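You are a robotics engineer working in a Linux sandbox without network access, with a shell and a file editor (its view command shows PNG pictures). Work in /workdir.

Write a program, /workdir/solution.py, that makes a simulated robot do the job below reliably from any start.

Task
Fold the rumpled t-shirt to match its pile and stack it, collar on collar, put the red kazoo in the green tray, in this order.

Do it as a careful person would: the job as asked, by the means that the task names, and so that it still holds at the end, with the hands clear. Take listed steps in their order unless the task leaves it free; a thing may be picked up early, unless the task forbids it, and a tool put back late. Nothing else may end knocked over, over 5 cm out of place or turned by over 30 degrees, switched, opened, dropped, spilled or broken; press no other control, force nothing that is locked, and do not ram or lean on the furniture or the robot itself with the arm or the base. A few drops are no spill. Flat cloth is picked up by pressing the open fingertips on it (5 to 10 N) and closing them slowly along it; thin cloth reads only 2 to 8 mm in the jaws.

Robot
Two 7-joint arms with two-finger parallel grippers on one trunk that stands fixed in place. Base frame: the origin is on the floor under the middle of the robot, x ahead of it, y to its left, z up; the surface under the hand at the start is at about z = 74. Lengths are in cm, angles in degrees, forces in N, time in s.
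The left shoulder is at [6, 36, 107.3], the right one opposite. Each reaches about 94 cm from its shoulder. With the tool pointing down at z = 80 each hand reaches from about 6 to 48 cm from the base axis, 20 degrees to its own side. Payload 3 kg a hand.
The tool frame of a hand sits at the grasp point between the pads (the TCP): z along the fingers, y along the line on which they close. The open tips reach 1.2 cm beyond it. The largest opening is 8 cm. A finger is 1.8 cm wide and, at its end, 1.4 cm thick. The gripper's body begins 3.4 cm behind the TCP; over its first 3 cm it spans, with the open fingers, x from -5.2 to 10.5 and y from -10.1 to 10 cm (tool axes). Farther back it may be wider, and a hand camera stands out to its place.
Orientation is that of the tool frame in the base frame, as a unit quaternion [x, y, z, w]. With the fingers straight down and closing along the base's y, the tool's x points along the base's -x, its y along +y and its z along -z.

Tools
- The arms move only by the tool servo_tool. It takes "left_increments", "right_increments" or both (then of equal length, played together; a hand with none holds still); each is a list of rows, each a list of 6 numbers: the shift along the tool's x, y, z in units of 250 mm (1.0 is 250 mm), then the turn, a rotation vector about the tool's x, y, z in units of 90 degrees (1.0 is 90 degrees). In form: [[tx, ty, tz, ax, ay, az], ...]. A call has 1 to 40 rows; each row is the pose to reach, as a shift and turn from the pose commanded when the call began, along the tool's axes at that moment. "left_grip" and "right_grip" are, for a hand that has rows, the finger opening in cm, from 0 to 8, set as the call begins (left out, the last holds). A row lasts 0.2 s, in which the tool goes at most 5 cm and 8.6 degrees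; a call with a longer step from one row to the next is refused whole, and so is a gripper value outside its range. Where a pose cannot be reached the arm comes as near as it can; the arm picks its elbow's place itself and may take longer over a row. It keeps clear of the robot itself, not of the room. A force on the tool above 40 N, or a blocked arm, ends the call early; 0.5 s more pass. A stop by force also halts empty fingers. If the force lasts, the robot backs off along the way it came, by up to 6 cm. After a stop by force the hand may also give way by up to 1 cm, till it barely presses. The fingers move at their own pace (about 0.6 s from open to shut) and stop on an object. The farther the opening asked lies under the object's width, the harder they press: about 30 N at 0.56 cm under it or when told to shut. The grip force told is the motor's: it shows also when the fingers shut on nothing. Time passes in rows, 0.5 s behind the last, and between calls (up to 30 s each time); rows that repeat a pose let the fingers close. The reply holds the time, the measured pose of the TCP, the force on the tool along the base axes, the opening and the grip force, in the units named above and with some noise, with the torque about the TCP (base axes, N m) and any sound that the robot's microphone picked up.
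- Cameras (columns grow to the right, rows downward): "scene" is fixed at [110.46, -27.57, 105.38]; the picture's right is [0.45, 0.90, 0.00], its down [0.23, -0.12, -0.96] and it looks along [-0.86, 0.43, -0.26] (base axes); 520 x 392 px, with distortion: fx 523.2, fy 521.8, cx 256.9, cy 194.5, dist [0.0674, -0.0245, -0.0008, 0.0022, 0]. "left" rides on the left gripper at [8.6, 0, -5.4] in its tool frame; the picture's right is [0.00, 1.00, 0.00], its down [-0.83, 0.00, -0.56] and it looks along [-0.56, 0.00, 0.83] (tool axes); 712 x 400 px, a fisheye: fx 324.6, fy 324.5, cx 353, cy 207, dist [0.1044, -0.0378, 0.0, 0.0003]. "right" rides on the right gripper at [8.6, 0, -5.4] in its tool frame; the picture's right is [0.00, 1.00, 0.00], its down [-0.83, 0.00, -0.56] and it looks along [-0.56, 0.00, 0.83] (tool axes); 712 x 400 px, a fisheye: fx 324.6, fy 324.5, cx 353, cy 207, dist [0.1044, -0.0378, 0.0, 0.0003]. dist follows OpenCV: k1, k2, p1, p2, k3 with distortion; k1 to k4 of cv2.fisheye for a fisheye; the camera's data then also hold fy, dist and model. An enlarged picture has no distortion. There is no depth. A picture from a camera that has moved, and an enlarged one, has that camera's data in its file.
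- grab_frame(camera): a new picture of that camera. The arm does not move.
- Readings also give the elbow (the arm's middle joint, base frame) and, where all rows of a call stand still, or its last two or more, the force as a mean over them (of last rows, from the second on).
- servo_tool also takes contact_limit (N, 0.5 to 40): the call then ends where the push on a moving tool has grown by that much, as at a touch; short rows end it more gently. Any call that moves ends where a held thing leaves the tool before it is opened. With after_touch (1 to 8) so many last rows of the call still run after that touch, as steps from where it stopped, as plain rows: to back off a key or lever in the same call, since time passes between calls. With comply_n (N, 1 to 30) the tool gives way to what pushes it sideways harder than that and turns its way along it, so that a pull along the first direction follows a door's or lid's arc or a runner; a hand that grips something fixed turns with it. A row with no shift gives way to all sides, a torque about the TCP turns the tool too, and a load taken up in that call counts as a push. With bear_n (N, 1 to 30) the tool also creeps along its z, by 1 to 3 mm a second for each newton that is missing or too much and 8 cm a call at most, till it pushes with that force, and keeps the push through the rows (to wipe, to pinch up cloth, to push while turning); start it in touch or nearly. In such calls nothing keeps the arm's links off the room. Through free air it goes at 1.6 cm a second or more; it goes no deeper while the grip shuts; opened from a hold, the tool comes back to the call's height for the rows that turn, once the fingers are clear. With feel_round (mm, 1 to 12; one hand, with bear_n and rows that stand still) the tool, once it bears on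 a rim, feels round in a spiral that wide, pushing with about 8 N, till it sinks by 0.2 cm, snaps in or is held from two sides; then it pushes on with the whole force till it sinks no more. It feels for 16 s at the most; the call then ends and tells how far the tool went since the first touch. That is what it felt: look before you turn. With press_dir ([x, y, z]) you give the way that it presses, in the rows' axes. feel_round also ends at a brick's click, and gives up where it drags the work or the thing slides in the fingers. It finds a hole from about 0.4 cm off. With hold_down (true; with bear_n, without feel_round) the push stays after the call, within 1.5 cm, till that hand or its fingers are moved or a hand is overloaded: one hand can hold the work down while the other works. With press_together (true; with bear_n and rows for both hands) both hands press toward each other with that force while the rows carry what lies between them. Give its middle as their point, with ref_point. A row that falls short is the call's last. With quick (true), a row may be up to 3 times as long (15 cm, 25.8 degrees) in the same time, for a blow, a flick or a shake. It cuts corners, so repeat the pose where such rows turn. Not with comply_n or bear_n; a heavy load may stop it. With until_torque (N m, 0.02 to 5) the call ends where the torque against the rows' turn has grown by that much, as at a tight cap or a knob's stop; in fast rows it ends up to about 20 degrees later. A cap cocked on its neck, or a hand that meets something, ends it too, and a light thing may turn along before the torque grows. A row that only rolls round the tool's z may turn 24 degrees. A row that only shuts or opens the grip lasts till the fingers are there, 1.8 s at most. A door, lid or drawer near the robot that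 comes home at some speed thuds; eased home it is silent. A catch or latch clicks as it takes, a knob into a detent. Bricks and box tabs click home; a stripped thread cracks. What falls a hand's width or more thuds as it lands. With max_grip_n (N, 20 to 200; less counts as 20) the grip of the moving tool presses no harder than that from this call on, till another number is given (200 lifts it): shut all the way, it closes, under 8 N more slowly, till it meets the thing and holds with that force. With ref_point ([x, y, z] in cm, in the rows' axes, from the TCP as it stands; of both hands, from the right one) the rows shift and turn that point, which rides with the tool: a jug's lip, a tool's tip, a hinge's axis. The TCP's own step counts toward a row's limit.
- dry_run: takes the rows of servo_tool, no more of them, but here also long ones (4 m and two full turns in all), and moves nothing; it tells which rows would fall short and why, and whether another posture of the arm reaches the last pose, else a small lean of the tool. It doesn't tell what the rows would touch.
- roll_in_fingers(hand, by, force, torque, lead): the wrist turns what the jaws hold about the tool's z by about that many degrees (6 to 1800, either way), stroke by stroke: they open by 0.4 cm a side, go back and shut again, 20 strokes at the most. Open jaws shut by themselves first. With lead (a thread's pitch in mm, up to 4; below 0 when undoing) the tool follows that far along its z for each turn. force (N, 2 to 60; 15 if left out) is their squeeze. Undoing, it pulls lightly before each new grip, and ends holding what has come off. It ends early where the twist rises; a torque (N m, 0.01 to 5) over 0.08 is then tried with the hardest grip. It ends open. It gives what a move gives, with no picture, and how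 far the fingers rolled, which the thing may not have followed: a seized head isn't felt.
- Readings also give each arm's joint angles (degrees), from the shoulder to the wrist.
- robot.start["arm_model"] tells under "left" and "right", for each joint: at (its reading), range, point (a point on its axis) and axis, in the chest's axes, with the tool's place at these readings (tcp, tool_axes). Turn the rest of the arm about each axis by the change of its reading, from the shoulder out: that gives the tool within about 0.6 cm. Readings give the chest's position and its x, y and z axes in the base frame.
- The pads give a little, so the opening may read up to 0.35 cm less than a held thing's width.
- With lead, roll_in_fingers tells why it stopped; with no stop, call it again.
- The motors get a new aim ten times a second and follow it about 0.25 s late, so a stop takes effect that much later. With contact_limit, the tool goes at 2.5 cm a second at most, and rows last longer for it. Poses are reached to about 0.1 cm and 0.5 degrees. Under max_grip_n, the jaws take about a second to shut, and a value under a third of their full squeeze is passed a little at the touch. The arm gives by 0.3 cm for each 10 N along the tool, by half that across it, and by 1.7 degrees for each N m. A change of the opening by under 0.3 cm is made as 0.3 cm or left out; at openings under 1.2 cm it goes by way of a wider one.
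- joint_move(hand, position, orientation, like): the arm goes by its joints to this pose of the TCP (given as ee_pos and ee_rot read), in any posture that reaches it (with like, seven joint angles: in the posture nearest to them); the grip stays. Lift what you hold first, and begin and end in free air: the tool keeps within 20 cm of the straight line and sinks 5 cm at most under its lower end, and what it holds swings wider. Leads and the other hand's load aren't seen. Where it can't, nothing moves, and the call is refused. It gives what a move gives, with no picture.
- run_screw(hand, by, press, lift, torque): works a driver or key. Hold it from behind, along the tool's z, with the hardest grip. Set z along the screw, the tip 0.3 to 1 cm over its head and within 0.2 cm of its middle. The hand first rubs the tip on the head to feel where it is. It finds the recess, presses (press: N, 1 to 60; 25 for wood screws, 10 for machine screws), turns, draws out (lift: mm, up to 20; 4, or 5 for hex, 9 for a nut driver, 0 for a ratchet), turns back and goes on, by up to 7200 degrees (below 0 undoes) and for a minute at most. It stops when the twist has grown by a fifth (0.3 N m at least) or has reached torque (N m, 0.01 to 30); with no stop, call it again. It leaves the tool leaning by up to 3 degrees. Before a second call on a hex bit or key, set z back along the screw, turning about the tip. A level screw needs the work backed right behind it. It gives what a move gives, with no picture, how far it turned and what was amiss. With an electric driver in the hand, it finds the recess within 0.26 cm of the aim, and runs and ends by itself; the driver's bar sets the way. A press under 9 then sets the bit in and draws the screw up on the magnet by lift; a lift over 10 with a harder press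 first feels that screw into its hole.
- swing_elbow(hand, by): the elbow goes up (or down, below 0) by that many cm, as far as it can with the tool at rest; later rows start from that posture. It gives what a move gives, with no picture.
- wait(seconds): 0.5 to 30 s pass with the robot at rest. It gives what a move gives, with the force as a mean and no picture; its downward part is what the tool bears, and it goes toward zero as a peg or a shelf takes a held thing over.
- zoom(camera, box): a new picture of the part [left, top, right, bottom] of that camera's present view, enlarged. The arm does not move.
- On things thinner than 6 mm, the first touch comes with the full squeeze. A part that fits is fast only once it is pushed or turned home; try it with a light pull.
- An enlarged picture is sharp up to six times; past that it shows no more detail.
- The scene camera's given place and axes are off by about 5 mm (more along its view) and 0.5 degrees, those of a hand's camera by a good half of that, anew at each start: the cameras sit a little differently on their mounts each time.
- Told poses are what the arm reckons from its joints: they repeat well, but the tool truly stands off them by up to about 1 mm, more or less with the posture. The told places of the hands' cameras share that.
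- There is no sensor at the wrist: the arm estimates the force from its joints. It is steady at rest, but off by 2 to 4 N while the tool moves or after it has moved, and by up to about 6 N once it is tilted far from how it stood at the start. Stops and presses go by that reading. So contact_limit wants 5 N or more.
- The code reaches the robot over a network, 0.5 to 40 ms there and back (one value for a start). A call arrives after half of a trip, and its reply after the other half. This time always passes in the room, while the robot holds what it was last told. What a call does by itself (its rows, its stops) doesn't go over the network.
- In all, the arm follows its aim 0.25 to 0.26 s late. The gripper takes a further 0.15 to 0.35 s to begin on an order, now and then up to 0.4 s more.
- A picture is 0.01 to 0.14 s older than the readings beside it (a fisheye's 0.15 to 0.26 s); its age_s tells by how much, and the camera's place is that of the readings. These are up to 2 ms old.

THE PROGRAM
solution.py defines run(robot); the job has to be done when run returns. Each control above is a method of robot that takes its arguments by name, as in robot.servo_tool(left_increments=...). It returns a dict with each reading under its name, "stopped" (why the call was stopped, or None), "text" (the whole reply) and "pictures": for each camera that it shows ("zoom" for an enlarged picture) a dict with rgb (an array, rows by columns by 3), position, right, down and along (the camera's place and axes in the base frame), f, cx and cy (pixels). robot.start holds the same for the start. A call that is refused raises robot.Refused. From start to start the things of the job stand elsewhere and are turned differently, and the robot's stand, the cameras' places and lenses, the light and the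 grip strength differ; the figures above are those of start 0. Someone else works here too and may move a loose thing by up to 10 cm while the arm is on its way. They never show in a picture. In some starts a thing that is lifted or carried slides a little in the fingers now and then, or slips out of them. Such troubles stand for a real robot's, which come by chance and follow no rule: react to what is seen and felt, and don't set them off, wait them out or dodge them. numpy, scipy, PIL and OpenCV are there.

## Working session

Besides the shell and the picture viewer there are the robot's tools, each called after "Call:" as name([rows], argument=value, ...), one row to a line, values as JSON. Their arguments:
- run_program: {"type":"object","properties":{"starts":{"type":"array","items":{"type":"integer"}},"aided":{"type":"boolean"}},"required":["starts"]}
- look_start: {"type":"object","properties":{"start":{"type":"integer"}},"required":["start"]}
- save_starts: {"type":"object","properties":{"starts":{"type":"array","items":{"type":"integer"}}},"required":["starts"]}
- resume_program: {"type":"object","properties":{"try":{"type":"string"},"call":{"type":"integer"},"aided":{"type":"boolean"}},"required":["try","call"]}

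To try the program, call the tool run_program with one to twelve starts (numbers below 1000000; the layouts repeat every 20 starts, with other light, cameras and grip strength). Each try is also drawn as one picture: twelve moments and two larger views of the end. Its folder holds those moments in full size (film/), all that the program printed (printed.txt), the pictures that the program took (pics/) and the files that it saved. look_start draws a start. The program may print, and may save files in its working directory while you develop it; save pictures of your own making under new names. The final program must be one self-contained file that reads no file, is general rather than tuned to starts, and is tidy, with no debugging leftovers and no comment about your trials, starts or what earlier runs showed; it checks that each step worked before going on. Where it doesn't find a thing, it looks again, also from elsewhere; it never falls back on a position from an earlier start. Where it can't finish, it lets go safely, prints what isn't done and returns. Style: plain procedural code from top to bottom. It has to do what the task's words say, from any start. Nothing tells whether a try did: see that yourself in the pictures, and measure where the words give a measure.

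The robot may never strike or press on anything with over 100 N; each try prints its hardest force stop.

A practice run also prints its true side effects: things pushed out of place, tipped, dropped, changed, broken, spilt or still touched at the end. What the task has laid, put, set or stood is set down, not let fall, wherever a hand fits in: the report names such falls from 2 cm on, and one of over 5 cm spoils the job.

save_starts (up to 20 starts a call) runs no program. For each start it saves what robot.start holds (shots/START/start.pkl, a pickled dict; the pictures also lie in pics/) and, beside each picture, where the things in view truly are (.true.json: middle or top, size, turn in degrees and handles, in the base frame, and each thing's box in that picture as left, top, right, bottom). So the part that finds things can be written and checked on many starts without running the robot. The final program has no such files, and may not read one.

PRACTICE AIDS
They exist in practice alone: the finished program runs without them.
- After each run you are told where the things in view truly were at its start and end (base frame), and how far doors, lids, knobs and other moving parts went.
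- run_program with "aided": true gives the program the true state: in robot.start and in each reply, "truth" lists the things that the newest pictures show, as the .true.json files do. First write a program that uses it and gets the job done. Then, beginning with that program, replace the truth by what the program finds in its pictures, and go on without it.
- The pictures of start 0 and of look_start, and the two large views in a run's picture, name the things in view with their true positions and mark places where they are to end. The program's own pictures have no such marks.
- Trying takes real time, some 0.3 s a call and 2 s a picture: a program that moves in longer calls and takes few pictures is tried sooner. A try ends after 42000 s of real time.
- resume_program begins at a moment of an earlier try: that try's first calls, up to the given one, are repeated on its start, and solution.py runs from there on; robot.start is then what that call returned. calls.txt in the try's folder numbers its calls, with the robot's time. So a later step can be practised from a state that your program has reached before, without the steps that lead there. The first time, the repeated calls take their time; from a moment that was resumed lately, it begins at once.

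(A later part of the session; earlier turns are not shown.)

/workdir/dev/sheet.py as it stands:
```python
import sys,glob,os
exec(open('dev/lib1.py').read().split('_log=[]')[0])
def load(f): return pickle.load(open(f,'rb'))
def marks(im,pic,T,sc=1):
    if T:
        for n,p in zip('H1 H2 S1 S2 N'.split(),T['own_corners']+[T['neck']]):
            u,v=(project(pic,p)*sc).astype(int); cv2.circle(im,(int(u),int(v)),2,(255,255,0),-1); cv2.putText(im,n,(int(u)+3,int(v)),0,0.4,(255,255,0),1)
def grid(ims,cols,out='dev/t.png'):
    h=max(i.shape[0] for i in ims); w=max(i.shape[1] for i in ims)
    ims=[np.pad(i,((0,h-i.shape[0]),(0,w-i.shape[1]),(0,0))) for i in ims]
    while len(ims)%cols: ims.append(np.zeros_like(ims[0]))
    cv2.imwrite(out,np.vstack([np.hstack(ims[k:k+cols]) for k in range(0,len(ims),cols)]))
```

Call:
run_program(starts=[0,2,9,12,13,15,16,17,18,19,7,14], aided=true)

```text
start 0: the program ran to its end; ended at 34 s after 85 calls; force stops 0; side effects: none; picture: runs/007_start0/film.png
truly, at the start (base frame, cm): orange t-shirt middle [54.5, -11.5, 76.8], its own corners (two of the hem, then the upper outer ends) [[56.6, -5.3, 74.2], [47.7, -7.8, 74.2], [44.9, -10.6, 74.1], [62.9, -7.5, 74.1]], the middle of its top edge [51.8, -21.4, 74.2], 20% lying open; red kazoo middle [51.7, 24.0, 75.3], turned 79.0 degrees; green tray top [36.9, 21.5, 74.5], turned -88.0 degrees; blue kazoo middle [57.5, 24.2, 75.3], turned -96.0 degrees; green tray middle [36.9, 21.5, 75.2], turned -88.0 degrees; folded orange t-shirt middle [51.6, -49.2, 77.9], turned -99.0 degrees
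truly, at the end (base frame, cm): orange t-shirt middle [54.5, -11.5, 76.8], its own corners (two of the hem, then the upper outer ends) [[56.6, -5.3, 74.2], [47.7, -7.8, 74.2], [44.9, -10.6, 74.1], [62.9, -7.5, 74.1]], the middle of its top edge [51.8, -21.4, 74.2], 20% lying open; red kazoo middle [51.7, 24.0, 75.3], turned 79.0 degrees; green tray top [36.9, 21.5, 74.5], turned -88.0 degrees; blue kazoo middle [57.5, 24.2, 75.3], turned -96.0 degrees; green tray middle [36.9, 21.5, 75.2], turned -88.0 degrees; folded orange t-shirt middle [51.6, -49.2, 77.9], turned -99.0 degrees; folded orange t-shirt middle [52.1, -49.9, 75.8], turned -102.0 degrees; shirt board middle [52.2, -49.7, 74.4], turned -100.0 degrees

start 2: the program ran to its end; ended at 48 s after 95 calls; force stops 0; side effects: none; picture: runs/007_start2/film.png
truly, at the start (base frame, cm): orange t-shirt middle [64.8, -31.0, 76.7], its own corners (two of the hem, then the upper outer ends) [[64.9, -30.0, 74.1], [61.8, -34.9, 74.1], [59.5, -38.2, 74.2], [70.0, -23.4, 74.1]], the middle of its top edge [54.9, -34.9, 74.3], 24% lying open; red kazoo middle [59.6, 5.9, 75.3], turned 67.0 degrees; green tray top [45.9, 5.9, 74.5], turned -84.0 degrees; blue kazoo middle [68.5, 4.3, 75.3], turned -120.0 degrees; green tray middle [45.9, 5.9, 75.2], turned -84.0 degrees; folded orange t-shirt middle [56.7, -72.4, 77.9], turned -105.0 degrees; folded orange t-shirt middle [57.2, -73.1, 75.8], turned -107.0 degrees; shirt board middle [57.3, -72.9, 74.4], turned -106.0 degrees
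truly, at the end (base frame, cm): orange t-shirt middle [64.8, -31.0, 76.7], its own corners (two of the hem, then the upper outer ends) [[64.9, -30.0, 74.1], [61.8, -34.9, 74.1], [59.5, -38.2, 74.2], [70.0, -23.4, 74.1]], the middle of its top edge [54.9, -34.9, 74.3], 24% lying open; red kazoo middle [59.6, 5.9, 75.3], turned 67.0 degrees; green tray top [45.9, 5.9, 74.5], turned -84.0 degrees; blue kazoo middle [68.5, 4.3, 75.3], turned -120.0 degrees; green tray middle [45.9, 5.9, 75.2], turned -84.0 degrees; guitar body middle [81.9, 1.0, 58.3], turned -90.0 degrees

start 9: the program ran to its end; ended at 34 s after 32 calls; force stops 0; side effects: none; picture: runs/007_start9/film.png
truly, at the start (base frame, cm): orange t-shirt middle [50.2, -6.3, 76.7], its own corners (two of the hem, then the upper outer ends) [[50.5, -5.3, 74.1], [46.2, -9.2, 74.1], [43.2, -11.9, 74.2], [57.1, -0.2, 74.1]], the middle of its top edge [39.5, -7.5, 74.3], 24% lying open; red kazoo middle [44.9, 26.8, 75.3], turned -70.0 degrees; green tray top [32.0, 22.8, 74.5], turned -71.0 degrees; blue kazoo middle [54.5, 28.2, 75.3], turned -83.0 degrees; folded orange t-shirt middle [42.3, -36.2, 77.9], turned -72.0 degrees; folded orange t-shirt middle [43.0, -36.5, 75.8], turned -74.0 degrees; shirt board middle [43.0, -36.3, 74.4], turned -73.0 degrees; yellow mailer left inner wall middle [66.5, 43.6, 64.3], turned to 0.0 degrees (shut 90.0, open 0.0); green tray middle [32.0, 22.8, 75.2], turned -71.0 degrees
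truly, at the end (base frame, cm): orange t-shirt middle [50.2, -6.3, 76.7], its own corners (two of the hem, then the upper outer ends) [[50.5, -5.3, 74.1], [46.2, -9.2, 74.1], [43.2, -11.9, 74.2], [57.1, -0.2, 74.1]], the middle of its top edge [39.5, -7.5, 74.3], 24% lying open; red kazoo middle [44.9, 26.8, 75.3], turned -70.0 degrees; green tray top [32.0, 22.8, 74.5], turned -71.0 degrees; folded orange t-shirt middle [42.3, -36.2, 77.9], turned -72.0 degrees; folded orange t-shirt middle [43.0, -36.5, 75.8], turned -74.0 degrees; shirt board middle [43.0, -36.3, 74.4], turned -73.0 degrees
truly, parts that move: yellow mailer left inner wall turns from 90 (shut) to 0 (open) degrees: 0 at the start, 0 to 0 on the way, 0 at the end

start 12: the program ran to its end; ended at 32 s after 37 calls; force stops 0; side effects: none; picture: runs/007_start12/film.png
truly, at the start (base frame, cm): orange t-shirt middle [53.0, -12.2, 76.8], its own corners (two of the hem, then the upper outer ends) [[46.6, -10.8, 74.2], [50.1, -19.3, 74.2], [53.3, -21.8, 74.1], [48.0, -4.3, 74.1]], the middle of its top edge [63.1, -13.5, 74.2], 20% lying open; red kazoo middle [49.2, 29.0, 75.3], turned -106.0 degrees; green tray top [36.6, 25.6, 74.5], turned -90.0 degrees; blue kazoo middle [58.7, 22.9, 75.3], turned -81.0 degrees; green tray middle [36.6, 25.6, 75.2], turned -90.0 degrees; folded orange t-shirt middle [46.7, -53.0, 77.9], turned -122.0 degrees; folded orange t-shirt middle [46.9, -53.8, 75.8], turned -125.0 degrees; shirt board middle [47.1, -53.6, 74.4], turned -124.0 degrees
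truly, at the end (base frame, cm): orange t-shirt middle [53.0, -12.2, 76.8], its own corners (two of the hem, then the upper outer ends) [[46.6, -10.8, 74.2], [50.1, -19.3, 74.2], [53.3, -21.8, 74.1], [48.0, -4.3, 74.1]], the middle of its top edge [63.1, -13.5, 74.2], 20% lying open; red kazoo middle [49.2, 29.0, 75.3], turned -106.0 degrees; green tray top [36.6, 25.6, 74.5], turned -90.0 degrees; blue kazoo middle [58.7, 22.9, 75.3], turned -81.0 degrees; green tray middle [36.6, 25.6, 75.2], turned -90.0 degrees; folded orange t-shirt middle [46.7, -53.0, 77.9], turned -122.0 degrees; folded orange t-shirt middle [46.9, -53.8, 75.8], turned -125.0 degrees; shirt board middle [47.1, -53.6, 74.4], turned -124.0 degrees

start 13: the program ran to its end; ended at 29 s after 37 calls; force stops 0; side effects: none; picture: runs/007_start13/film.png
truly, at the start (base frame, cm): orange t-shirt middle [60.6, -18.1, 76.7], its own corners (two of the hem, then the upper outer ends) [[61.7, -18.0, 74.1], [56.3, -15.7, 74.1], [52.6, -14.0, 74.2], [69.0, -21.9, 74.1]], the middle of its top edge [55.1, -8.9, 74.3], 24% lying open; red kazoo middle [54.1, 19.2, 75.3], turned -84.0 degrees; green tray top [42.9, 15.6, 74.5], turned -74.0 degrees; blue kazoo middle [64.3, 18.8, 75.3], turned -86.0 degrees; folded orange t-shirt middle [52.2, -52.2, 77.9], turned -52.0 degrees; folded orange t-shirt middle [53.0, -52.3, 75.8], turned -55.0 degrees; green tray middle [42.9, 15.6, 75.2], turned -74.0 degrees; shirt board middle [53.0, -52.1, 74.4], turned -53.0 degrees
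truly, at the end (base frame, cm): orange t-shirt middle [60.6, -18.1, 76.7], its own corners (two of the hem, then the upper outer ends) [[61.7, -18.0, 74.1], [56.3, -15.7, 74.1], [52.6, -14.0, 74.2], [69.0, -21.9, 74.1]], the middle of its top edge [55.1, -8.9, 74.3], 24% lying open; red kazoo middle [54.1, 19.2, 75.3], turned -84.0 degrees; green tray top [42.9, 15.6, 74.5], turned -74.0 degrees; blue kazoo middle [64.3, 18.8, 75.3], turned -86.0 degrees; green tray middle [42.9, 15.6, 75.2], turned -74.0 degrees; folded orange t-shirt middle [52.2, -52.2, 77.9], turned -52.0 degrees; folded orange t-shirt middle [53.0, -52.3, 75.8], turned -55.0 degrees; shirt board middle [53.0, -52.1, 74.4], turned -53.0 degrees

start 15: the program ran to its end; ended at 34 s after 40 calls; force stops 0; side effects: none; picture: runs/007_start15/film.png
truly, at the start (base frame, cm): orange t-shirt middle [48.3, -13.3, 76.8], its own corners (two of the hem, then the upper outer ends) [[44.7, -18.8, 74.2], [53.9, -18.7, 74.2], [57.3, -16.6, 74.1], [39.1, -15.0, 74.1]], the middle of its top edge [53.4, -4.5, 74.2], 20% lying open; red kazoo middle [46.0, 25.6, 75.3], turned -96.0 degrees; green tray top [33.9, 25.2, 74.5], turned -109.0 degrees; blue kazoo middle [54.8, 25.2, 75.3], turned -92.0 degrees; green tray middle [33.9, 25.2, 75.2], turned -109.0 degrees
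truly, at the end (base frame, cm): orange t-shirt middle [48.3, -13.3, 76.8], its own corners (two of the hem, then the upper outer ends) [[44.7, -18.8, 74.2], [53.9, -18.7, 74.2], [57.3, -16.6, 74.1], [39.1, -15.0, 74.1]], the middle of its top edge [53.4, -4.5, 74.2], 20% lying open; red kazoo middle [46.0, 25.6, 75.3], turned -96.0 degrees; green tray top [33.9, 25.2, 74.5], turned -109.0 degrees; blue kazoo middle [54.8, 25.2, 75.3], turned -92.0 degrees; green tray middle [33.9, 25.2, 75.2], turned -109.0 degrees; folded orange t-shirt middle [44.3, -50.9, 77.9], turned -83.0 degrees; shirt board middle [45.0, -51.1, 74.4], turned -84.0 degrees

start 16: the program ran to its end; ended at 42 s after 93 calls; force stops 0; side effects: none; picture: runs/007_start16/film.png
truly, at the start (base frame, cm): orange t-shirt middle [55.1, -22.3, 76.8], its own corners (two of the hem, then the upper outer ends) [[61.4, -20.5, 74.2], [54.3, -14.7, 74.2], [50.3, -13.9, 74.1], [63.1, -27.0, 74.1]], the middle of its top edge [45.5, -25.8, 74.2], 20% lying open; red kazoo middle [49.1, 12.0, 75.3], turned -116.0 degrees; green tray top [36.2, 16.2, 74.5], turned -97.0 degrees; blue kazoo middle [58.4, 16.3, 75.3], turned -81.0 degrees; green tray middle [36.2, 16.2, 75.2], turned -97.0 degrees; folded orange t-shirt middle [48.8, -59.1, 77.9], turned -111.0 degrees; folded orange t-shirt middle [49.2, -59.9, 75.8], turned -113.0 degrees; shirt board middle [49.3, -59.7, 74.4], turned -112.0 degrees
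truly, at the end (base frame, cm): orange t-shirt middle [55.1, -22.3, 76.8], its own corners (two of the hem, then the upper outer ends) [[61.4, -20.5, 74.2], [54.3, -14.7, 74.2], [50.3, -13.9, 74.1], [63.1, -27.0, 74.1]], the middle of its top edge [45.5, -25.8, 74.2], 20% lying open; red kazoo middle [49.1, 12.0, 75.3], turned -116.0 degrees; green tray top [36.2, 16.2, 74.5], turned -97.0 degrees; blue kazoo middle [58.4, 16.3, 75.3], turned -81.0 degrees; green tray middle [36.2, 16.2, 75.2], turned -97.0 degrees; folded orange t-shirt middle [48.8, -59.1, 77.9], turned -111.0 degrees; folded orange t-shirt middle [49.2, -59.9, 75.8], turned -113.0 degrees; shirt board middle [49.3, -59.7, 74.4], turned -112.0 degrees

start 17: the program ran to its end; ended at 29 s after 37 calls; force stops 0; side effects: none; picture: runs/007_start17/film.png
truly, at the start (base frame, cm): orange t-shirt middle [53.0, -12.1, 76.8], its own corners (two of the hem, then the upper outer ends) [[46.6, -10.7, 74.2], [49.9, -19.2, 74.2], [53.1, -21.8, 74.1], [48.2, -4.2, 74.1]], the middle of its top edge [63.0, -13.8, 74.2], 20% lying open; red kazoo middle [49.3, 25.0, 75.3], turned -95.0 degrees; green tray top [37.0, 20.0, 74.5], turned -110.0 degrees; blue kazoo middle [58.3, 23.7, 75.3], turned -116.0 degrees; green tray middle [37.0, 20.0, 75.2], turned -110.0 degrees; folded orange t-shirt middle [46.6, -54.1, 77.9], turned -70.0 degrees
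truly, at the end (base frame, cm): orange t-shirt middle [53.0, -12.1, 76.8], its own corners (two of the hem, then the upper outer ends) [[46.6, -10.7, 74.2], [49.9, -19.2, 74.2], [53.1, -21.8, 74.1], [48.2, -4.2, 74.1]], the middle of its top edge [63.0, -13.8, 74.2], 20% lying open; red kazoo middle [49.3, 25.0, 75.3], turned -95.0 degrees; green tray top [37.0, 20.0, 74.5], turned -110.0 degrees; blue kazoo middle [58.3, 23.7, 75.3], turned -116.0 degrees; green tray middle [37.0, 20.0, 75.2], turned -110.0 degrees; folded orange t-shirt middle [46.6, -54.1, 77.9], turned -70.0 degrees; folded orange t-shirt middle [47.3, -54.4, 75.8], turned -73.0 degrees; shirt board middle [47.3, -54.2, 74.4], turned -71.0 degrees

start 18: the program ran to its end; ended at 35 s after 45 calls; force stops 0; side effects: none; picture: runs/007_start18/film.png
truly, at the start (base frame, cm): orange t-shirt middle [53.0, -6.1, 76.7], its own corners (two of the hem, then the upper outer ends) [[52.1, -5.6, 74.1], [55.3, -10.5, 74.1], [57.3, -14.0, 74.2], [48.2, 1.7, 74.1]], the middle of its top edge [52.5, -16.8, 74.3], 24% lying open; red kazoo middle [51.1, 26.0, 75.3], turned 92.0 degrees; green tray top [40.2, 24.2, 74.5], turned -78.0 degrees; green tray middle [40.2, 24.2, 75.2], turned -78.0 degrees; blue kazoo middle [59.9, 28.0, 75.3], turned -97.0 degrees; folded orange t-shirt middle [47.1, -46.0, 77.9], turned -77.0 degrees; folded orange t-shirt middle [47.8, -46.4, 75.8], turned -79.0 degrees
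truly, at the end (base frame, cm): orange t-shirt middle [53.0, -6.1, 76.7], its own corners (two of the hem, then the upper outer ends) [[52.1, -5.6, 74.1], [55.3, -10.5, 74.1], [57.3, -14.0, 74.2], [48.2, 1.7, 74.1]], the middle of its top edge [52.5, -16.8, 74.3], 24% lying open; red kazoo middle [51.1, 26.0, 75.3], turned 92.0 degrees; green tray top [40.2, 24.2, 74.5], turned -78.0 degrees; blue kazoo middle [59.9, 28.0, 75.3], turned -97.0 degrees; green tray middle [40.2, 24.2, 75.2], turned -78.0 degrees; folded orange t-shirt middle [47.1, -46.0, 77.9], turned -77.0 degrees; folded orange t-shirt middle [47.8, -46.4, 75.8], turned -79.0 degrees; shirt board middle [47.8, -46.2, 74.4], turned -78.0 degrees

start 19: the program ran to its end; ended at 32 s after 37 calls; force stops 0; side effects: none; picture: runs/007_start19/film.png
truly, at the start (base frame, cm): orange t-shirt middle [58.3, -16.0, 76.7], its own corners (two of the hem, then the upper outer ends) [[57.5, -15.3, 74.1], [59.7, -20.7, 74.1], [61.0, -24.5, 74.2], [55.1, -7.4, 74.1]], the middle of its top edge [55.7, -26.4, 74.3], 24% lying open; red kazoo middle [56.6, 22.0, 75.3], turned 110.0 degrees; green tray top [43.6, 17.3, 74.5], turned -73.0 degrees; green tray middle [43.6, 17.3, 75.2], turned -73.0 degrees; blue kazoo middle [64.7, 21.5, 75.3], turned -101.0 degrees; folded orange t-shirt middle [52.8, -48.6, 77.9], turned -70.0 degrees; folded orange t-shirt middle [53.6, -48.9, 75.8], turned -72.0 degrees; shirt board middle [53.6, -48.7, 74.4], turned -71.0 degrees
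truly, at the end (base frame, cm): orange t-shirt middle [58.3, -16.0, 76.7], its own corners (two of the hem, then the upper outer ends) [[57.5, -15.3, 74.1], [59.7, -20.7, 74.1], [61.0, -24.5, 74.2], [55.1, -7.4, 74.1]], the middle of its top edge [55.7, -26.4, 74.3], 24% lying open; red kazoo middle [56.6, 22.0, 75.3], turned 110.0 degrees; green tray top [43.6, 17.3, 74.5], turned -73.0 degrees; blue kazoo middle [64.7, 21.5, 75.3], turned -101.0 degrees; green tray middle [43.6, 17.3, 75.2], turned -73.0 degrees; folded orange t-shirt middle [52.8, -48.6, 77.9], turned -70.0 degrees; folded orange t-shirt middle [53.6, -48.9, 75.8], turned -72.0 degrees; shirt board middle [53.6, -48.7, 74.4], turned -71.0 degrees

start 7: the program ran to its end; ended at 40 s after 49 calls; force stops 0; side effects: none; picture: runs/007_start7/film.png
truly, at the start (base frame, cm): orange t-shirt middle [53.3, -16.7, 76.8], its own corners (two of the hem, then the upper outer ends) [[48.4, -12.3, 74.2], [47.2, -21.4, 74.2], [48.7, -25.1, 74.1], [53.0, -7.4, 74.1]], the middle of its top edge [61.3, -23.0, 74.2], 20% lying open; red kazoo middle [50.5, 21.0, 75.3], turned -90.0 degrees; green tray top [40.0, 15.1, 74.5], turned -76.0 degrees; blue kazoo middle [57.1, 16.9, 75.3], turned -97.0 degrees; green tray middle [40.0, 15.1, 75.2], turned -76.0 degrees; folded orange t-shirt middle [46.6, -49.6, 77.9], turned -58.0 degrees; folded orange t-shirt middle [47.4, -49.7, 75.8], turned -61.0 degrees; shirt board middle [47.4, -49.5, 74.4], turned -59.0 degrees
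truly, at the end (base frame, cm): orange t-shirt middle [53.3, -16.7, 76.8], its own corners (two of the hem, then the upper outer ends) [[48.4, -12.3, 74.2], [47.2, -21.4, 74.2], [48.7, -25.1, 74.1], [53.0, -7.4, 74.1]], the middle of its top edge [61.3, -23.0, 74.2], 20% lying open; red kazoo middle [50.5, 21.0, 75.3], turned -90.0 degrees; green tray top [40.0, 15.1, 74.5], turned -76.0 degrees; blue kazoo middle [57.1, 16.9, 75.3], turned -97.0 degrees; green tray middle [40.0, 15.1, 75.2], turned -76.0 degrees; folded orange t-shirt middle [46.6, -49.6, 77.9], turned -58.0 degrees; folded orange t-shirt middle [47.4, -49.7, 75.8], turned -61.0 degrees; shirt board middle [47.4, -49.5, 74.4], turned -59.0 degrees

start 14: the program ran to its end; ended at 40 s after 38 calls; force stops 0; side effects: none; picture: runs/007_start14/film.png
truly, at the start (base frame, cm): orange t-shirt middle [53.1, -6.9, 76.8], its own corners (two of the hem, then the upper outer ends) [[47.1, -4.2, 74.2], [48.7, -13.3, 74.2], [51.3, -16.4, 74.1], [49.9, 1.8, 74.1]], the middle of its top edge [62.6, -10.5, 74.2], 20% lying open; red kazoo middle [48.7, 33.0, 75.3], turned -45.0 degrees; green tray top [36.2, 29.8, 74.5], turned -85.0 degrees; blue kazoo middle [59.2, 30.7, 75.3], turned -96.0 degrees; green tray middle [36.2, 29.8, 75.2], turned -85.0 degrees; folded orange t-shirt middle [46.9, -37.7, 77.9], turned -83.0 degrees; folded orange t-shirt middle [47.6, -38.2, 75.8], turned -86.0 degrees; shirt board middle [47.6, -38.0, 74.4], turned -84.0 degrees
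truly, at the end (base frame, cm): orange t-shirt middle [53.1, -6.9, 76.8], its own corners (two of the hem, then the upper outer ends) [[47.1, -4.2, 74.2], [48.7, -13.3, 74.2], [51.3, -16.4, 74.1], [49.9, 1.8, 74.1]], the middle of its top edge [62.6, -10.5, 74.2], 20% lying open; red kazoo middle [48.7, 33.0, 75.3], turned -45.0 degrees; green tray top [36.2, 29.8, 74.5], turned -85.0 degrees; folded orange t-shirt middle [46.9, -37.7, 77.9], turned -83.0 degrees; folded orange t-shirt middle [47.6, -38.2, 75.8], turned -86.0 degrees; shirt board middle [47.6, -38.0, 74.4], turned -84.0 degrees
```

```bash
cd /workdir; grep -v "DRY pair" runs/007_start0/log.txt | cut -c1-420; for s in 2 9 12 13 15 16 17 18 19 7 14; do grep "height\|^pile" runs/007_start$s/log.txt | tr '\n' ' '; tail -1 runs/007_start$s/log.txt; done
```

```text
[1] t1.7 n5 real4 cpu0.0 survey l[40.0, 38.0, 107.9] e[-0.0, -0.0, -0.1] F[0.6, -0.5, -0.9] g8.0/0.0 r[52.9, -15.0, 127.8] e[-0.1, 0.0, 0.0] F[1.1, -0.6, 0.9] g8.0/0.1  
[2] PIC survey cpu 0.0 {'centre': [54.5, -11.5, 76.8], 'corners': [[62.7, -2.8, 75.2], [43.5, -9.4, 75.1], [49.1, -22.9, 74.7], [64.4, -12.5, 77.8]], 'top_z': 81.3, 'own_corners': [[56.6, -5.3, 74.2], [47.7, -7.8, 74.2], [44.9, -10.6, 74.1], [62.9, -7.5, 74.1]], 'lies_open': 0.2, 'neck': [51.8, -21.4, 74.2]}
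[3] t4.3 n8 real5 cpu0.4 look r[56.0, -52.0, 101.2] e[-0.1, -0.0, 0.0] F[0.1, 0.5, 2.3] g8.0/0.0  
[4] PIC look cpu 0.0 {'centre': [54.5, -11.5, 76.8], 'corners': [[62.7, -2.8, 75.2], [43.5, -9.4, 75.1], [49.1, -22.9, 74.7], [64.4, -12.5, 77.8]], 'top_z': 81.3, 'own_corners': [[56.6, -5.3, 74.2], [47.7, -7.8, 74.2], [44.9, -10.6, 74.1], [62.9, -7.5, 74.1]], 'lies_open': 0.2, 'neck': [51.8, -21.4, 74.2]}
height 78.87278873016713
pile [ 51.44409561 -50.01921463] 21.476608276367188 18.450056076049805 -7.5946044921875
{'stopped': None, 'text': 'every row is in reach', 'every row is in reach': '', 'pictures': {}}
DRY place -98 0 | every row is in reach
DRY place -98 20 | every row is in reach
DRY place -98 40 | every row is in reach
DRY place 82 0 | every row is in reach
DRY place 82 20 | every row is in reach
DRY place 82 40 | every row is in reach
[11] t7.4 n6 real6 cpu0.0  r[59.5, -11.9, 121.1] e[0.0, -0.2, -0.1] F[0.4, 1.2, 2.1] g8.0/0.0  
[60] t10.8 n4 real3 cpu0.0  r[40.0, -38.1, 107.9] e[0.0, -0.1, -0.1] F[-0.2, -0.1, 1.3] g8.0/0.1  
[61] t12.3 n5 real4 cpu0.0 look<find<put_kazoo_in_tray l[45.1, 22.5, 103.1] e[-0.0, -0.0, -0.1] F[0.7, -1.2, -2.0] g8.0/0.1  
[62] PIC look<find<put_kazoo_in_tray cpu 0.0 {'centre': [54.5, -11.5, 76.8], 'corners': [[62.7, -2.8, 75.2], [43.5, -9.4, 75.1], [49.1, -22.9, 74.7], [64.4, -12.5, 77.8]], 'top_z': 81.3, 'own_corners': [[56.6, -5.3, 74.2], [47.7, -7.8, 74.2], [44.9, -10.6, 74.1], [62.9, -7.5, 74.1]], 'lies_open': 0.2, 'neck': [51.8, -21.4, 74.2]}
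[63] PIC put_kazoo_in_tray cpu 0.1 {'centre': [54.5, -11.5, 76.8], 'corners': [[62.7, -2.8, 75.2], [43.5, -9.4, 75.1], [49.1, -22.9, 74.7], [64.4, -12.5, 77.8]], 'top_z': 81.3, 'own_corners': [[56.6, -5.3, 74.2], [47.7, -7.8, 74.2], [44.9, -10.6, 74.1], [62.9, -7.5, 74.1]], 'lies_open': 0.2, 'neck': [51.8, -21.4, 74.2]}
[64] t14.8 n8 real6 cpu0.1 pick_kazoo<put_kazoo_in_tray l[51.2, 24.2, 90.1] e[-0.0, 0.1, 0.1] F[-0.2, -2.3, 0.2] g4.59/0.1  
[65] PIC pick_kazoo<put_kazoo_in_tray cpu 0.0 {'centre': [54.5, -11.5, 76.8], 'corners': [[62.7, -2.8, 75.2], [43.5, -9.4, 75.1], [49.1, -22.9, 74.7], [64.4, -12.5, 77.8]], 'top_z': 81.3, 'own_corners': [[56.6, -5.3, 74.2], [47.7, -7.8, 74.2], [44.9, -10.6, 74.1], [62.9, -7.5, 74.1]], 'lies_open': 0.2, 'neck': [51.8, -21.4, 74.2]}
[66] t17.2 n8 real4 cpu0.1 look<find<put_kazoo_in_tray l[41.4, 21.5, 103.2] e[-0.0, 0.0, 0.0] F[1.3, -1.3, -0.8] g8.0/0.1  
[67] PIC look<find<put_kazoo_in_tray cpu 0.0 {'centre': [54.5, -11.5, 76.8], 'corners': [[62.7, -2.8, 75.2], [43.5, -9.4, 75.1], [49.1, -22.9, 74.7], [64.4, -12.5, 77.8]], 'top_z': 81.3, 'own_corners': [[56.6, -5.3, 74.2], [47.7, -7.8, 74.2], [44.9, -10.6, 74.1], [62.9, -7.5, 74.1]], 'lies_open': 0.2, 'neck': [51.8, -21.4, 74.2]}
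[68] PIC put_kazoo_in_tray cpu 0.1 {'centre': [54.5, -11.5, 76.8], 'corners': [[62.7, -2.8, 75.2], [43.5, -9.4, 75.1], [49.1, -22.9, 74.7], [64.4, -12.5, 77.8]], 'top_z': 81.3, 'own_corners': [[56.6, -5.3, 74.2], [47.7, -7.8, 74.2], [44.9, -10.6, 74.1], [62.9, -7.5, 74.1]], 'lies_open': 0.2, 'neck': [51.8, -21.4, 74.2]}
[69] t19.7 n8 real4 cpu0.1 pick_kazoo<put_kazoo_in_tray l[51.4, 24.5, 89.9] e[0.0, 0.0, -0.1] F[0.5, -0.1, 0.9] g4.59/0.1  
[70] PIC pick_kazoo<put_kazoo_in_tray cpu 0.0 {'centre': [54.5, -11.5, 76.8], 'corners': [[62.7, -2.8, 75.2], [43.5, -9.4, 75.1], [49.1, -22.9, 74.7], [64.4, -12.5, 77.8]], 'top_z': 81.3, 'own_corners': [[56.6, -5.3, 74.2], [47.7, -7.8, 74.2], [44.9, -10.6, 74.1], [62.9, -7.5, 74.1]], 'lies_open': 0.2, 'neck': [51.8, -21.4, 74.2]}
[71] t22.0 n8 real4 cpu0.1 look<find<put_kazoo_in_tray l[41.4, 21.6, 103.2] e[-0.1, -0.0, -0.0] F[-0.5, -1.6, -2.5] g8.0/0.0  
[72] PIC look<find<put_kazoo_in_tray cpu 0.0 {'centre': [54.5, -11.5, 76.8], 'corners': [[62.7, -2.8, 75.2], [43.5, -9.4, 75.1], [49.1, -22.9, 74.7], [64.4, -12.5, 77.8]], 'top_z': 81.3, 'own_corners': [[56.6, -5.3, 74.2], [47.7, -7.8, 74.2], [44.9, -10.6, 74.1], [62.9, -7.5, 74.1]], 'lies_open': 0.2, 'neck': [51.8, -21.4, 74.2]}
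[73] PIC put_kazoo_in_tray cpu 0.1 {'centre': [54.5, -11.5, 76.8], 'corners': [[62.7, -2.8, 75.2], [43.5, -9.4, 75.1], [49.1, -22.9, 74.7], [64.4, -12.5, 77.8]], 'top_z': 81.3, 'own_corners': [[56.6, -5.3, 74.2], [47.7, -7.8, 74.2], [44.9, -10.6, 74.1], [62.9, -7.5, 74.1]], 'lies_open': 0.2, 'neck': [51.8, -21.4, 74.2]}
[74] t24.5 n8 real4 cpu0.1 pick_kazoo<put_kazoo_in_tray l[51.5, 24.1, 90.0] e[0.0, -0.0, -0.0] F[-1.3, -0.9, 0.4] g4.59/0.0  
[75] PIC pick_kazoo<put_kazoo_in_tray cpu 0.0 {'centre': [54.5, -11.5, 76.8], 'corners': [[62.7, -2.8, 75.2], [43.5, -9.4, 75.1], [49.1, -22.9, 74.7], [64.4, -12.5, 77.8]], 'top_z': 81.3, 'own_corners': [[56.6, -5.3, 74.2], [47.7, -7.8, 74.2], [44.9, -10.6, 74.1], [62.9, -7.5, 74.1]], 'lies_open': 0.2, 'neck': [51.8, -21.4, 74.2]}
[76] t26.9 n8 real4 cpu0.1 look<find<put_kazoo_in_tray l[41.4, 21.6, 103.1] e[-0.0, 0.0, -0.1] F[1.0, 0.6, -0.7] g8.0/0.1  
[77] PIC look<find<put_kazoo_in_tray cpu 0.0 {'centre': [54.5, -11.5, 76.8], 'corners': [[62.7, -2.8, 75.2], [43.5, -9.4, 75.1], [49.1, -22.9, 74.7], [64.4, -12.5, 77.8]], 'top_z': 81.3, 'own_corners': [[56.6, -5.3, 74.2], [47.7, -7.8, 74.2], [44.9, -10.6, 74.1], [62.9, -7.5, 74.1]], 'lies_open': 0.2, 'neck': [51.8, -21.4, 74.2]}
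[78] PIC put_kazoo_in_tray cpu 0.1 {'centre': [54.5, -11.5, 76.8], 'corners': [[62.7, -2.8, 75.2], [43.5, -9.4, 75.1], [49.1, -22.9, 74.7], [64.4, -12.5, 77.8]], 'top_z': 81.3, 'own_corners': [[56.6, -5.3, 74.2], [47.7, -7.8, 74.2], [44.9, -10.6, 74.1], [62.9, -7.5, 74.1]], 'lies_open': 0.2, 'neck': [51.8, -21.4, 74.2]}
[79] t29.4 n8 real7 cpu0.1 pick_kazoo<put_kazoo_in_tray l[51.3, 24.0, 90.0] e[-0.0, -0.0, -0.0] F[0.5, -1.1, -0.1] g4.59/0.0  
[80] PIC pick_kazoo<put_kazoo_in_tray cpu 0.0 {'centre': [54.5, -11.5, 76.8], 'corners': [[62.7, -2.8, 75.2], [43.5, -9.4, 75.1], [49.1, -22.9, 74.7], [64.4, -12.5, 77.8]], 'top_z': 81.3, 'own_corners': [[56.6, -5.3, 74.2], [47.7, -7.8, 74.2], [44.9, -10.6, 74.1], [62.9, -7.5, 74.1]], 'lies_open': 0.2, 'neck': [51.8, -21.4, 74.2]}
[81] t31.7 n8 real6 cpu0.2 look<find<put_kazoo_in_tray l[41.4, 21.5, 103.2] e[-0.0, 0.0, -0.0] F[1.1, -2.1, -1.3] g8.0/0.0  
[82] PIC look<find<put_kazoo_in_tray cpu 0.0 {'centre': [54.5, -11.5, 76.8], 'corners': [[62.7, -2.8, 75.2], [43.5, -9.4, 75.1], [49.1, -22.9, 74.7], [64.4, -12.5, 77.8]], 'top_z': 81.3, 'own_corners': [[56.6, -5.3, 74.2], [47.7, -7.8, 74.2], [44.9, -10.6, 74.1], [62.9, -7.5, 74.1]], 'lies_open': 0.2, 'neck': [51.8, -21.4, 74.2]}
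[83] PIC put_kazoo_in_tray cpu 0.1 {'centre': [54.5, -11.5, 76.8], 'corners': [[62.7, -2.8, 75.2], [43.5, -9.4, 75.1], [49.1, -22.9, 74.7], [64.4, -12.5, 77.8]], 'top_z': 81.3, 'own_corners': [[56.6, -5.3, 74.2], [47.7, -7.8, 74.2], [44.9, -10.6, 74.1], [62.9, -7.5, 74.1]], 'lies_open': 0.2, 'neck': [51.8, -21.4, 74.2]}
[84] t34.3 n8 real5 cpu0.1 pick_kazoo<put_kazoo_in_tray l[51.4, 24.3, 90.0] e[-0.0, -0.0, -0.0] F[-0.6, -1.4, 0.6] g4.59/0.1  
[85] PIC pick_kazoo<put_kazoo_in_tray cpu 0.0 {'centre': [54.5, -11.5, 76.8], 'corners': [[62.7, -2.8, 75.2], [43.5, -9.4, 75.1], [49.1, -22.9, 74.7], [64.4, -12.5, 77.8]], 'top_z': 81.3, 'own_corners': [[56.6, -5.3, 74.2], [47.7, -7.8, 74.2], [44.9, -10.6, 74.1], [62.9, -7.5, 74.1]], 'lies_open': 0.2, 'neck': [51.8, -21.4, 74.2]}
Traceback (most recent call last):
  File "solution.py", line 463, in run
    try: _run(Spy(robot))
         ~~~~^^^^^^^^^^^^
  File "solution.py", line 421, in run
    put_kazoo_in_tray()
    ~~~~~~~~~~~~~~~~~^^
  File "solution.py", line 389, in put_kazoo_in_tray
    raise Failed("the red kazoo is not in the green tray")
<run_path>.Failed: the red kazoo is not in the green tray

height 78.96443303496984 pile [ 56.78735733 -72.79933167] 21.712968826293945 18.424488067626953 -14.381393432617188 
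height 79.29335083699057 pile [ 42.1053009  -36.76477051] 21.777793884277344 18.38467025756836 19.74683380126953 
height 78.58844546850764 pile [ 46.44219971 -53.08024979] 21.354711532592773 18.10508155822754 -32.90523910522461 
height 78.37434675435048 pile [ 52.16490555 -52.38987732] 21.453224182128906 18.060199737548828 38.927555084228516 
height 79.20938099215573 pile [ 44.12837982 -51.07972717] 22.042709350585938 18.601137161254883 8.972624778747559 
height 77.88164453286328 pile [ 48.81287003 -59.49497223] 21.192611694335938 17.829845428466797 -19.249534606933594 
height 78.31742303195902 pile [ 46.55629349 -54.81391525] 21.515901565551758 18.19027328491211 21.47677230834961 
height 79.43000383917607 pile [ 47.36470795 -46.65882874] 21.3431339263916 18.14166259765625 14.03624439239502 
height 79.22975369215379 pile [ 52.69397354 -49.20079803] 21.79139518737793 18.454078674316406 21.644437789916992 
height 78.55186317754557 pile [ 46.04208374 -49.55867004] 21.61941909790039 18.191951751708984 32.380672454833984 
height 79.00329330147821 pile [ 46.96644211 -38.33551407] 21.39830780029297 18.21872901916504 8.25943374633789 
```

```bash
cd /workdir; python3 - <<'E'
import pickle,glob,numpy as np,cv2
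exec(open('dev/sheet.py').read())
ims=[]
for f in ('runs/007_start0/p065*','runs/007_start0/p062*','runs/007_start0/p004*','runs/007_start2/p004*'):
    pic=pickle.load(open(glob.glob(f)[0],'rb'))[0]; im=np.clip(pic['rgb'][:,:,::-1]*1.0,0,255).astype(np.uint8).copy()
    ims.append(im)
grid(ims,2)
E
grep -h "DRY place" runs/007_start*/log.txt | grep -v "every row" | cut -c1-400; grep "DRY pair" runs/007_start0/log.txt | cut -c1-200 | sed 's/every row is in reach/OK/'
```

```text
DRY place 110 20 | right hand would fall short: row 3 (row 3: joint 7 at its end (1 is at the shoulder); short by 3.5 cm and 2.0 degrees; another posture of the arm reaches the last pose)
DRY place 110 40 | right hand would fall short: row 3 (row 3: joint 4, 7 at its end (1 is at the shoulder); short by 5.4 cm and 9.0 degrees; another posture of the arm reaches the last pose)
DRY pair phi90 d14 -90 90 | OK
DRY pair phi90 d14 -90 -90 | OK
DRY pair phi90 d14 0 0 | OK
DRY pair phi90 d18 -90 90 | OK
DRY pair phi90 d18 -90 -90 | OK
DRY pair phi90 d18 0 0 | OK
DRY pair phi90 d24 -90 90 | OK
DRY pair phi90 d24 -90 -90 | OK
DRY pair phi90 d24 0 0 | OK
DRY pair phi90 d30 -90 90 | OK
DRY pair phi90 d30 -90 -90 | OK
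DRY pair phi90 d30 0 0 | OK
DRY pair phi60 d14 -90 90 | OK
DRY pair phi60 d14 -90 -90 | left hand would fall short: row 3 (row 3: the arm would meet the other arm; short by 9.5 cm and 0.0 degrees; another posture of the arm reaches the last pose) / right hand
DRY pair phi60 d14 0 0 | OK
DRY pair phi60 d18 -90 90 | OK
DRY pair phi60 d18 -90 -90 | OK
DRY pair phi60 d18 0 0 | OK
DRY pair phi60 d24 -90 90 | OK
DRY pair phi60 d24 -90 -90 | OK
DRY pair phi60 d24 0 0 | OK
DRY pair phi60 d30 -90 90 | OK
DRY pair phi60 d30 -90 -90 | OK
DRY pair phi60 d30 0 0 | OK
DRY pair phi120 d14 -90 90 | OK
DRY pair phi120 d14 -90 -90 | left hand would fall short: row 2 (row 2: the arm would meet the other arm; short by 1.2 cm and 0.0 degrees; another posture of the arm reaches the last pose)
DRY pair phi120 d14 0 0 | left hand would fall short: row 2 (row 2: the arm would meet the other arm; short by 2.0 cm and 0.0 degrees; another posture of the arm reaches the last pose)
DRY pair phi120 d18 -90 90 | OK
DRY pair phi120 d18 -90 -90 | OK
DRY pair phi120 d18 0 0 | OK
DRY pair phi120 d24 -90 90 | OK
DRY pair phi120 d24 -90 -90 | OK
DRY pair phi120 d24 0 0 | OK
DRY pair phi120 d30 -90 90 | OK
DRY pair phi120 d30 -90 -90 | OK
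DRY pair phi120 d30 0 0 | OK
DRY pair phi30 d14 -90 90 | OK
DRY pair phi30 d14 -90 -90 | right hand would fall short: row 2, 3 (row 2: joint 2, 7 at its end (1 is at the shoulder); short by 15.4 cm and 1.0 degrees; another posture of the arm reaches the last p
DRY pair phi30 d14 0 0 | OK
DRY pair phi30 d18 -90 90 | OK
DRY pair phi30 d18 -90 -90 | right hand would fall short: row 2, 3 (row 2: joint 2, 7 at its end (1 is at the shoulder); short by 14.4 cm and 1.0 degrees; another posture of the arm reaches the last p
DRY pair phi30 d18 0 0 | OK
DRY pair phi30 d24 -90 90 | OK
DRY pair phi30 d24 -90 -90 | right hand would fall short: row 2, 3 (row 2: joint 2, 7 at its end (1 is at the shoulder); short by 12.9 cm and 0.0 degrees; another posture of the arm reaches the last p
DRY pair phi30 d24 0 0 | OK
DRY pair phi30 d30 -90 90 | OK
DRY pair phi30 d30 -90 -90 | right hand would fall short: row 2, 3 (row 2: joint 2, 7 at its end (1 is at the shoulder); short by 10.8 cm and 1.0 degrees; another posture of the arm reaches the last p
DRY pair phi30 d30 0 0 | OK
```

View /workdir/dev/t.png

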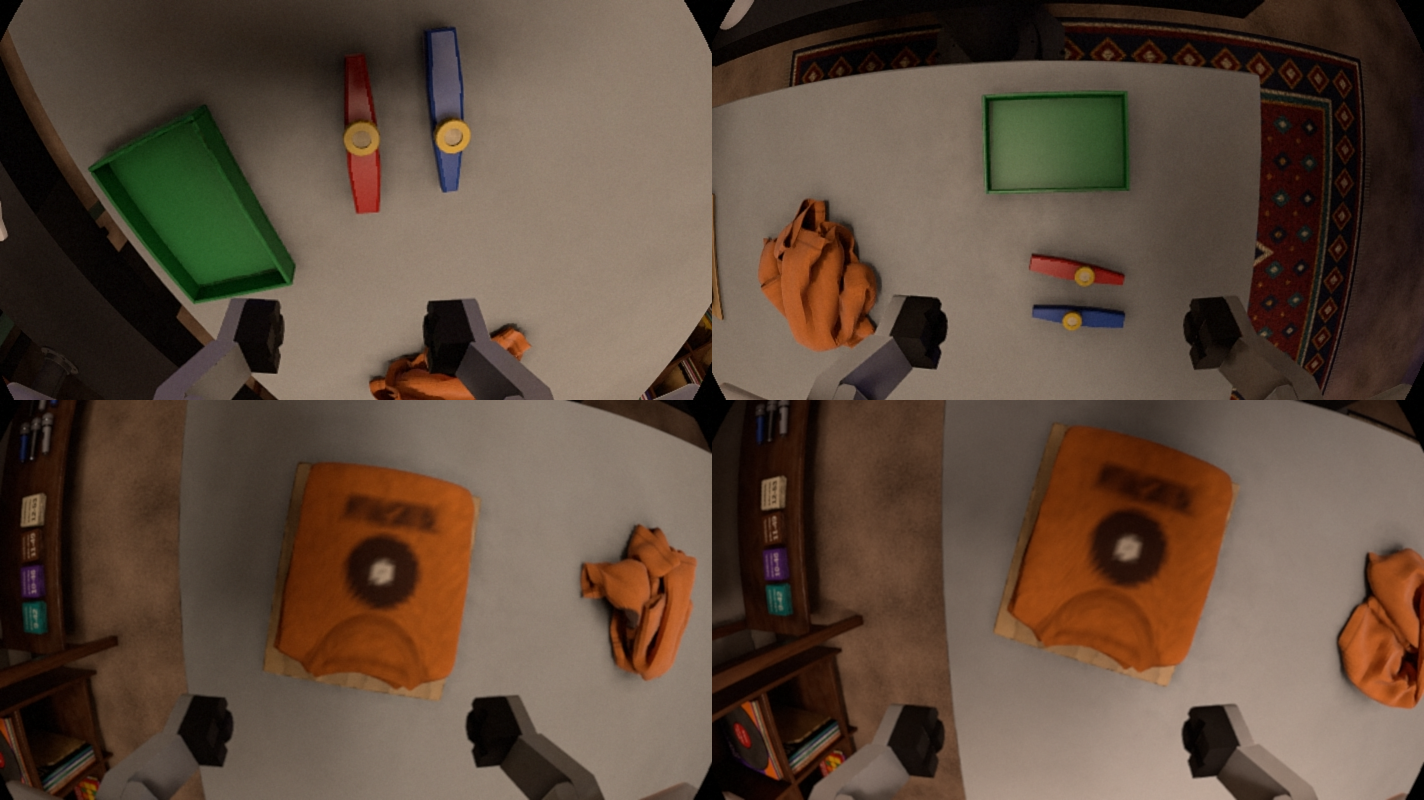

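```bash
cd /workdir; for s in 2 16; do echo == $s; grep "DRY pair" runs/007_start$s/log.txt | grep -v "every row" | cut -c1-170 | sed 's/would fall short//;s/(1 is at the shoulder)//'; done; grep -c "DRY place" runs/007_start*/log.txt | head -3; grep -l "DRY place.*short" runs/007_start*/log.txt
```

```text
== 2
DRY pair phi30 d14 -90 90 | left hand : row 1, 2, 3 (row 1: the arm is stretched; short by 5.1 cm and 8.0 degrees; no clear posture reaches the last pose 
DRY pair phi30 d14 -90 -90 | left hand : row 1, 2, 3 (row 1: the arm is stretched; short by 5.1 cm and 8.0 degrees; no clear posture reaches the last pose
DRY pair phi30 d14 0 0 | left hand : row 1, 2, 3 (row 1: the arm is stretched; short by 5.2 cm and 4.0 degrees; no clear posture reaches the last pose fro
DRY pair phi30 d18 -90 90 | left hand : row 1, 2, 3 (row 1: the arm is stretched; short by 5.1 cm and 8.0 degrees; no clear posture reaches the last pose 
DRY pair phi30 d18 -90 -90 | left hand : row 1, 2, 3 (row 1: the arm is stretched; short by 5.1 cm and 8.0 degrees; no clear posture reaches the last pose
DRY pair phi30 d18 0 0 | left hand : row 1, 2, 3 (row 1: the arm is stretched; short by 5.2 cm and 4.0 degrees; no clear posture reaches the last pose fro
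DRY pair phi30 d24 -90 90 | left hand : row 1, 2, 3 (row 1: the arm is stretched; short by 5.1 cm and 8.0 degrees; no clear posture reaches the last pose 
DRY pair phi30 d24 -90 -90 | left hand : row 1, 2, 3 (row 1: the arm is stretched; short by 5.1 cm and 8.0 degrees; no clear posture reaches the last pose
DRY pair phi30 d24 0 0 | left hand : row 1, 2, 3 (row 1: the arm is stretched; short by 5.2 cm and 4.0 degrees; no clear posture reaches the last pose fro
DRY pair phi30 d30 -90 90 | left hand : row 1, 2, 3 (row 1: the arm is stretched; short by 5.1 cm and 8.0 degrees; no clear posture reaches the last pose 
DRY pair phi30 d30 -90 -90 | left hand : row 1, 2, 3 (row 1: the arm is stretched; short by 5.1 cm and 8.0 degrees; no clear posture reaches the last pose
DRY pair phi30 d30 0 0 | left hand : row 1, 2, 3 (row 1: the arm is stretched; short by 5.2 cm and 4.0 degrees; no clear posture reaches the last pose fro
== 16
DRY pair phi60 d14 -90 -90 | left hand : row 2 (row 2: the arm would meet the other arm; short by 1.2 cm and 0.0 degrees; another posture of the arm reach
DRY pair phi60 d18 -90 -90 | right hand : row 3 (row 3: the arm would meet the other arm; short by 7.6 cm and 0.0 degrees; another posture of the arm reac
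DRY pair phi120 d14 -90 90 | left hand : row 2 (row 2: the arm would meet the other arm; short by 2.2 cm and 0.0 degrees; another posture of the arm reach
DRY pair phi120 d14 -90 -90 | left hand : row 2 (row 2: the arm would meet the other arm; short by 3.2 cm and 0.0 degrees; another posture of the arm reac
DRY pair phi120 d14 0 0 | left hand : row 2 (row 2: the arm would meet the other arm; short by 3.8 cm and 0.0 degrees; another posture of the arm reaches 
DRY pair phi120 d18 -90 90 | left hand : row 2 (row 2: the arm would meet the other arm; short by 0.4 cm and 0.0 degrees; another posture of the arm reach
DRY pair phi120 d18 -90 -90 | left hand : row 2 (row 2: the arm would meet the other arm; short by 1.3 cm and 0.0 degrees; another posture of the arm reac
DRY pair phi30 d14 -90 -90 | left hand : row 2 (row 2: the arm would meet the other arm; short by 5.1 cm and 6.0 degrees; another posture of the arm reach
DRY pair phi30 d18 -90 -90 | left hand : row 2, 3 (row 2: the arm would meet the other arm; short by 2.2 cm and 2.0 degrees; another posture of the arm re
runs/007_start0/log.txt:6
runs/007_start12/log.txt:6
runs/007_start13/log.txt:6
runs/007_start9/log.txt
```

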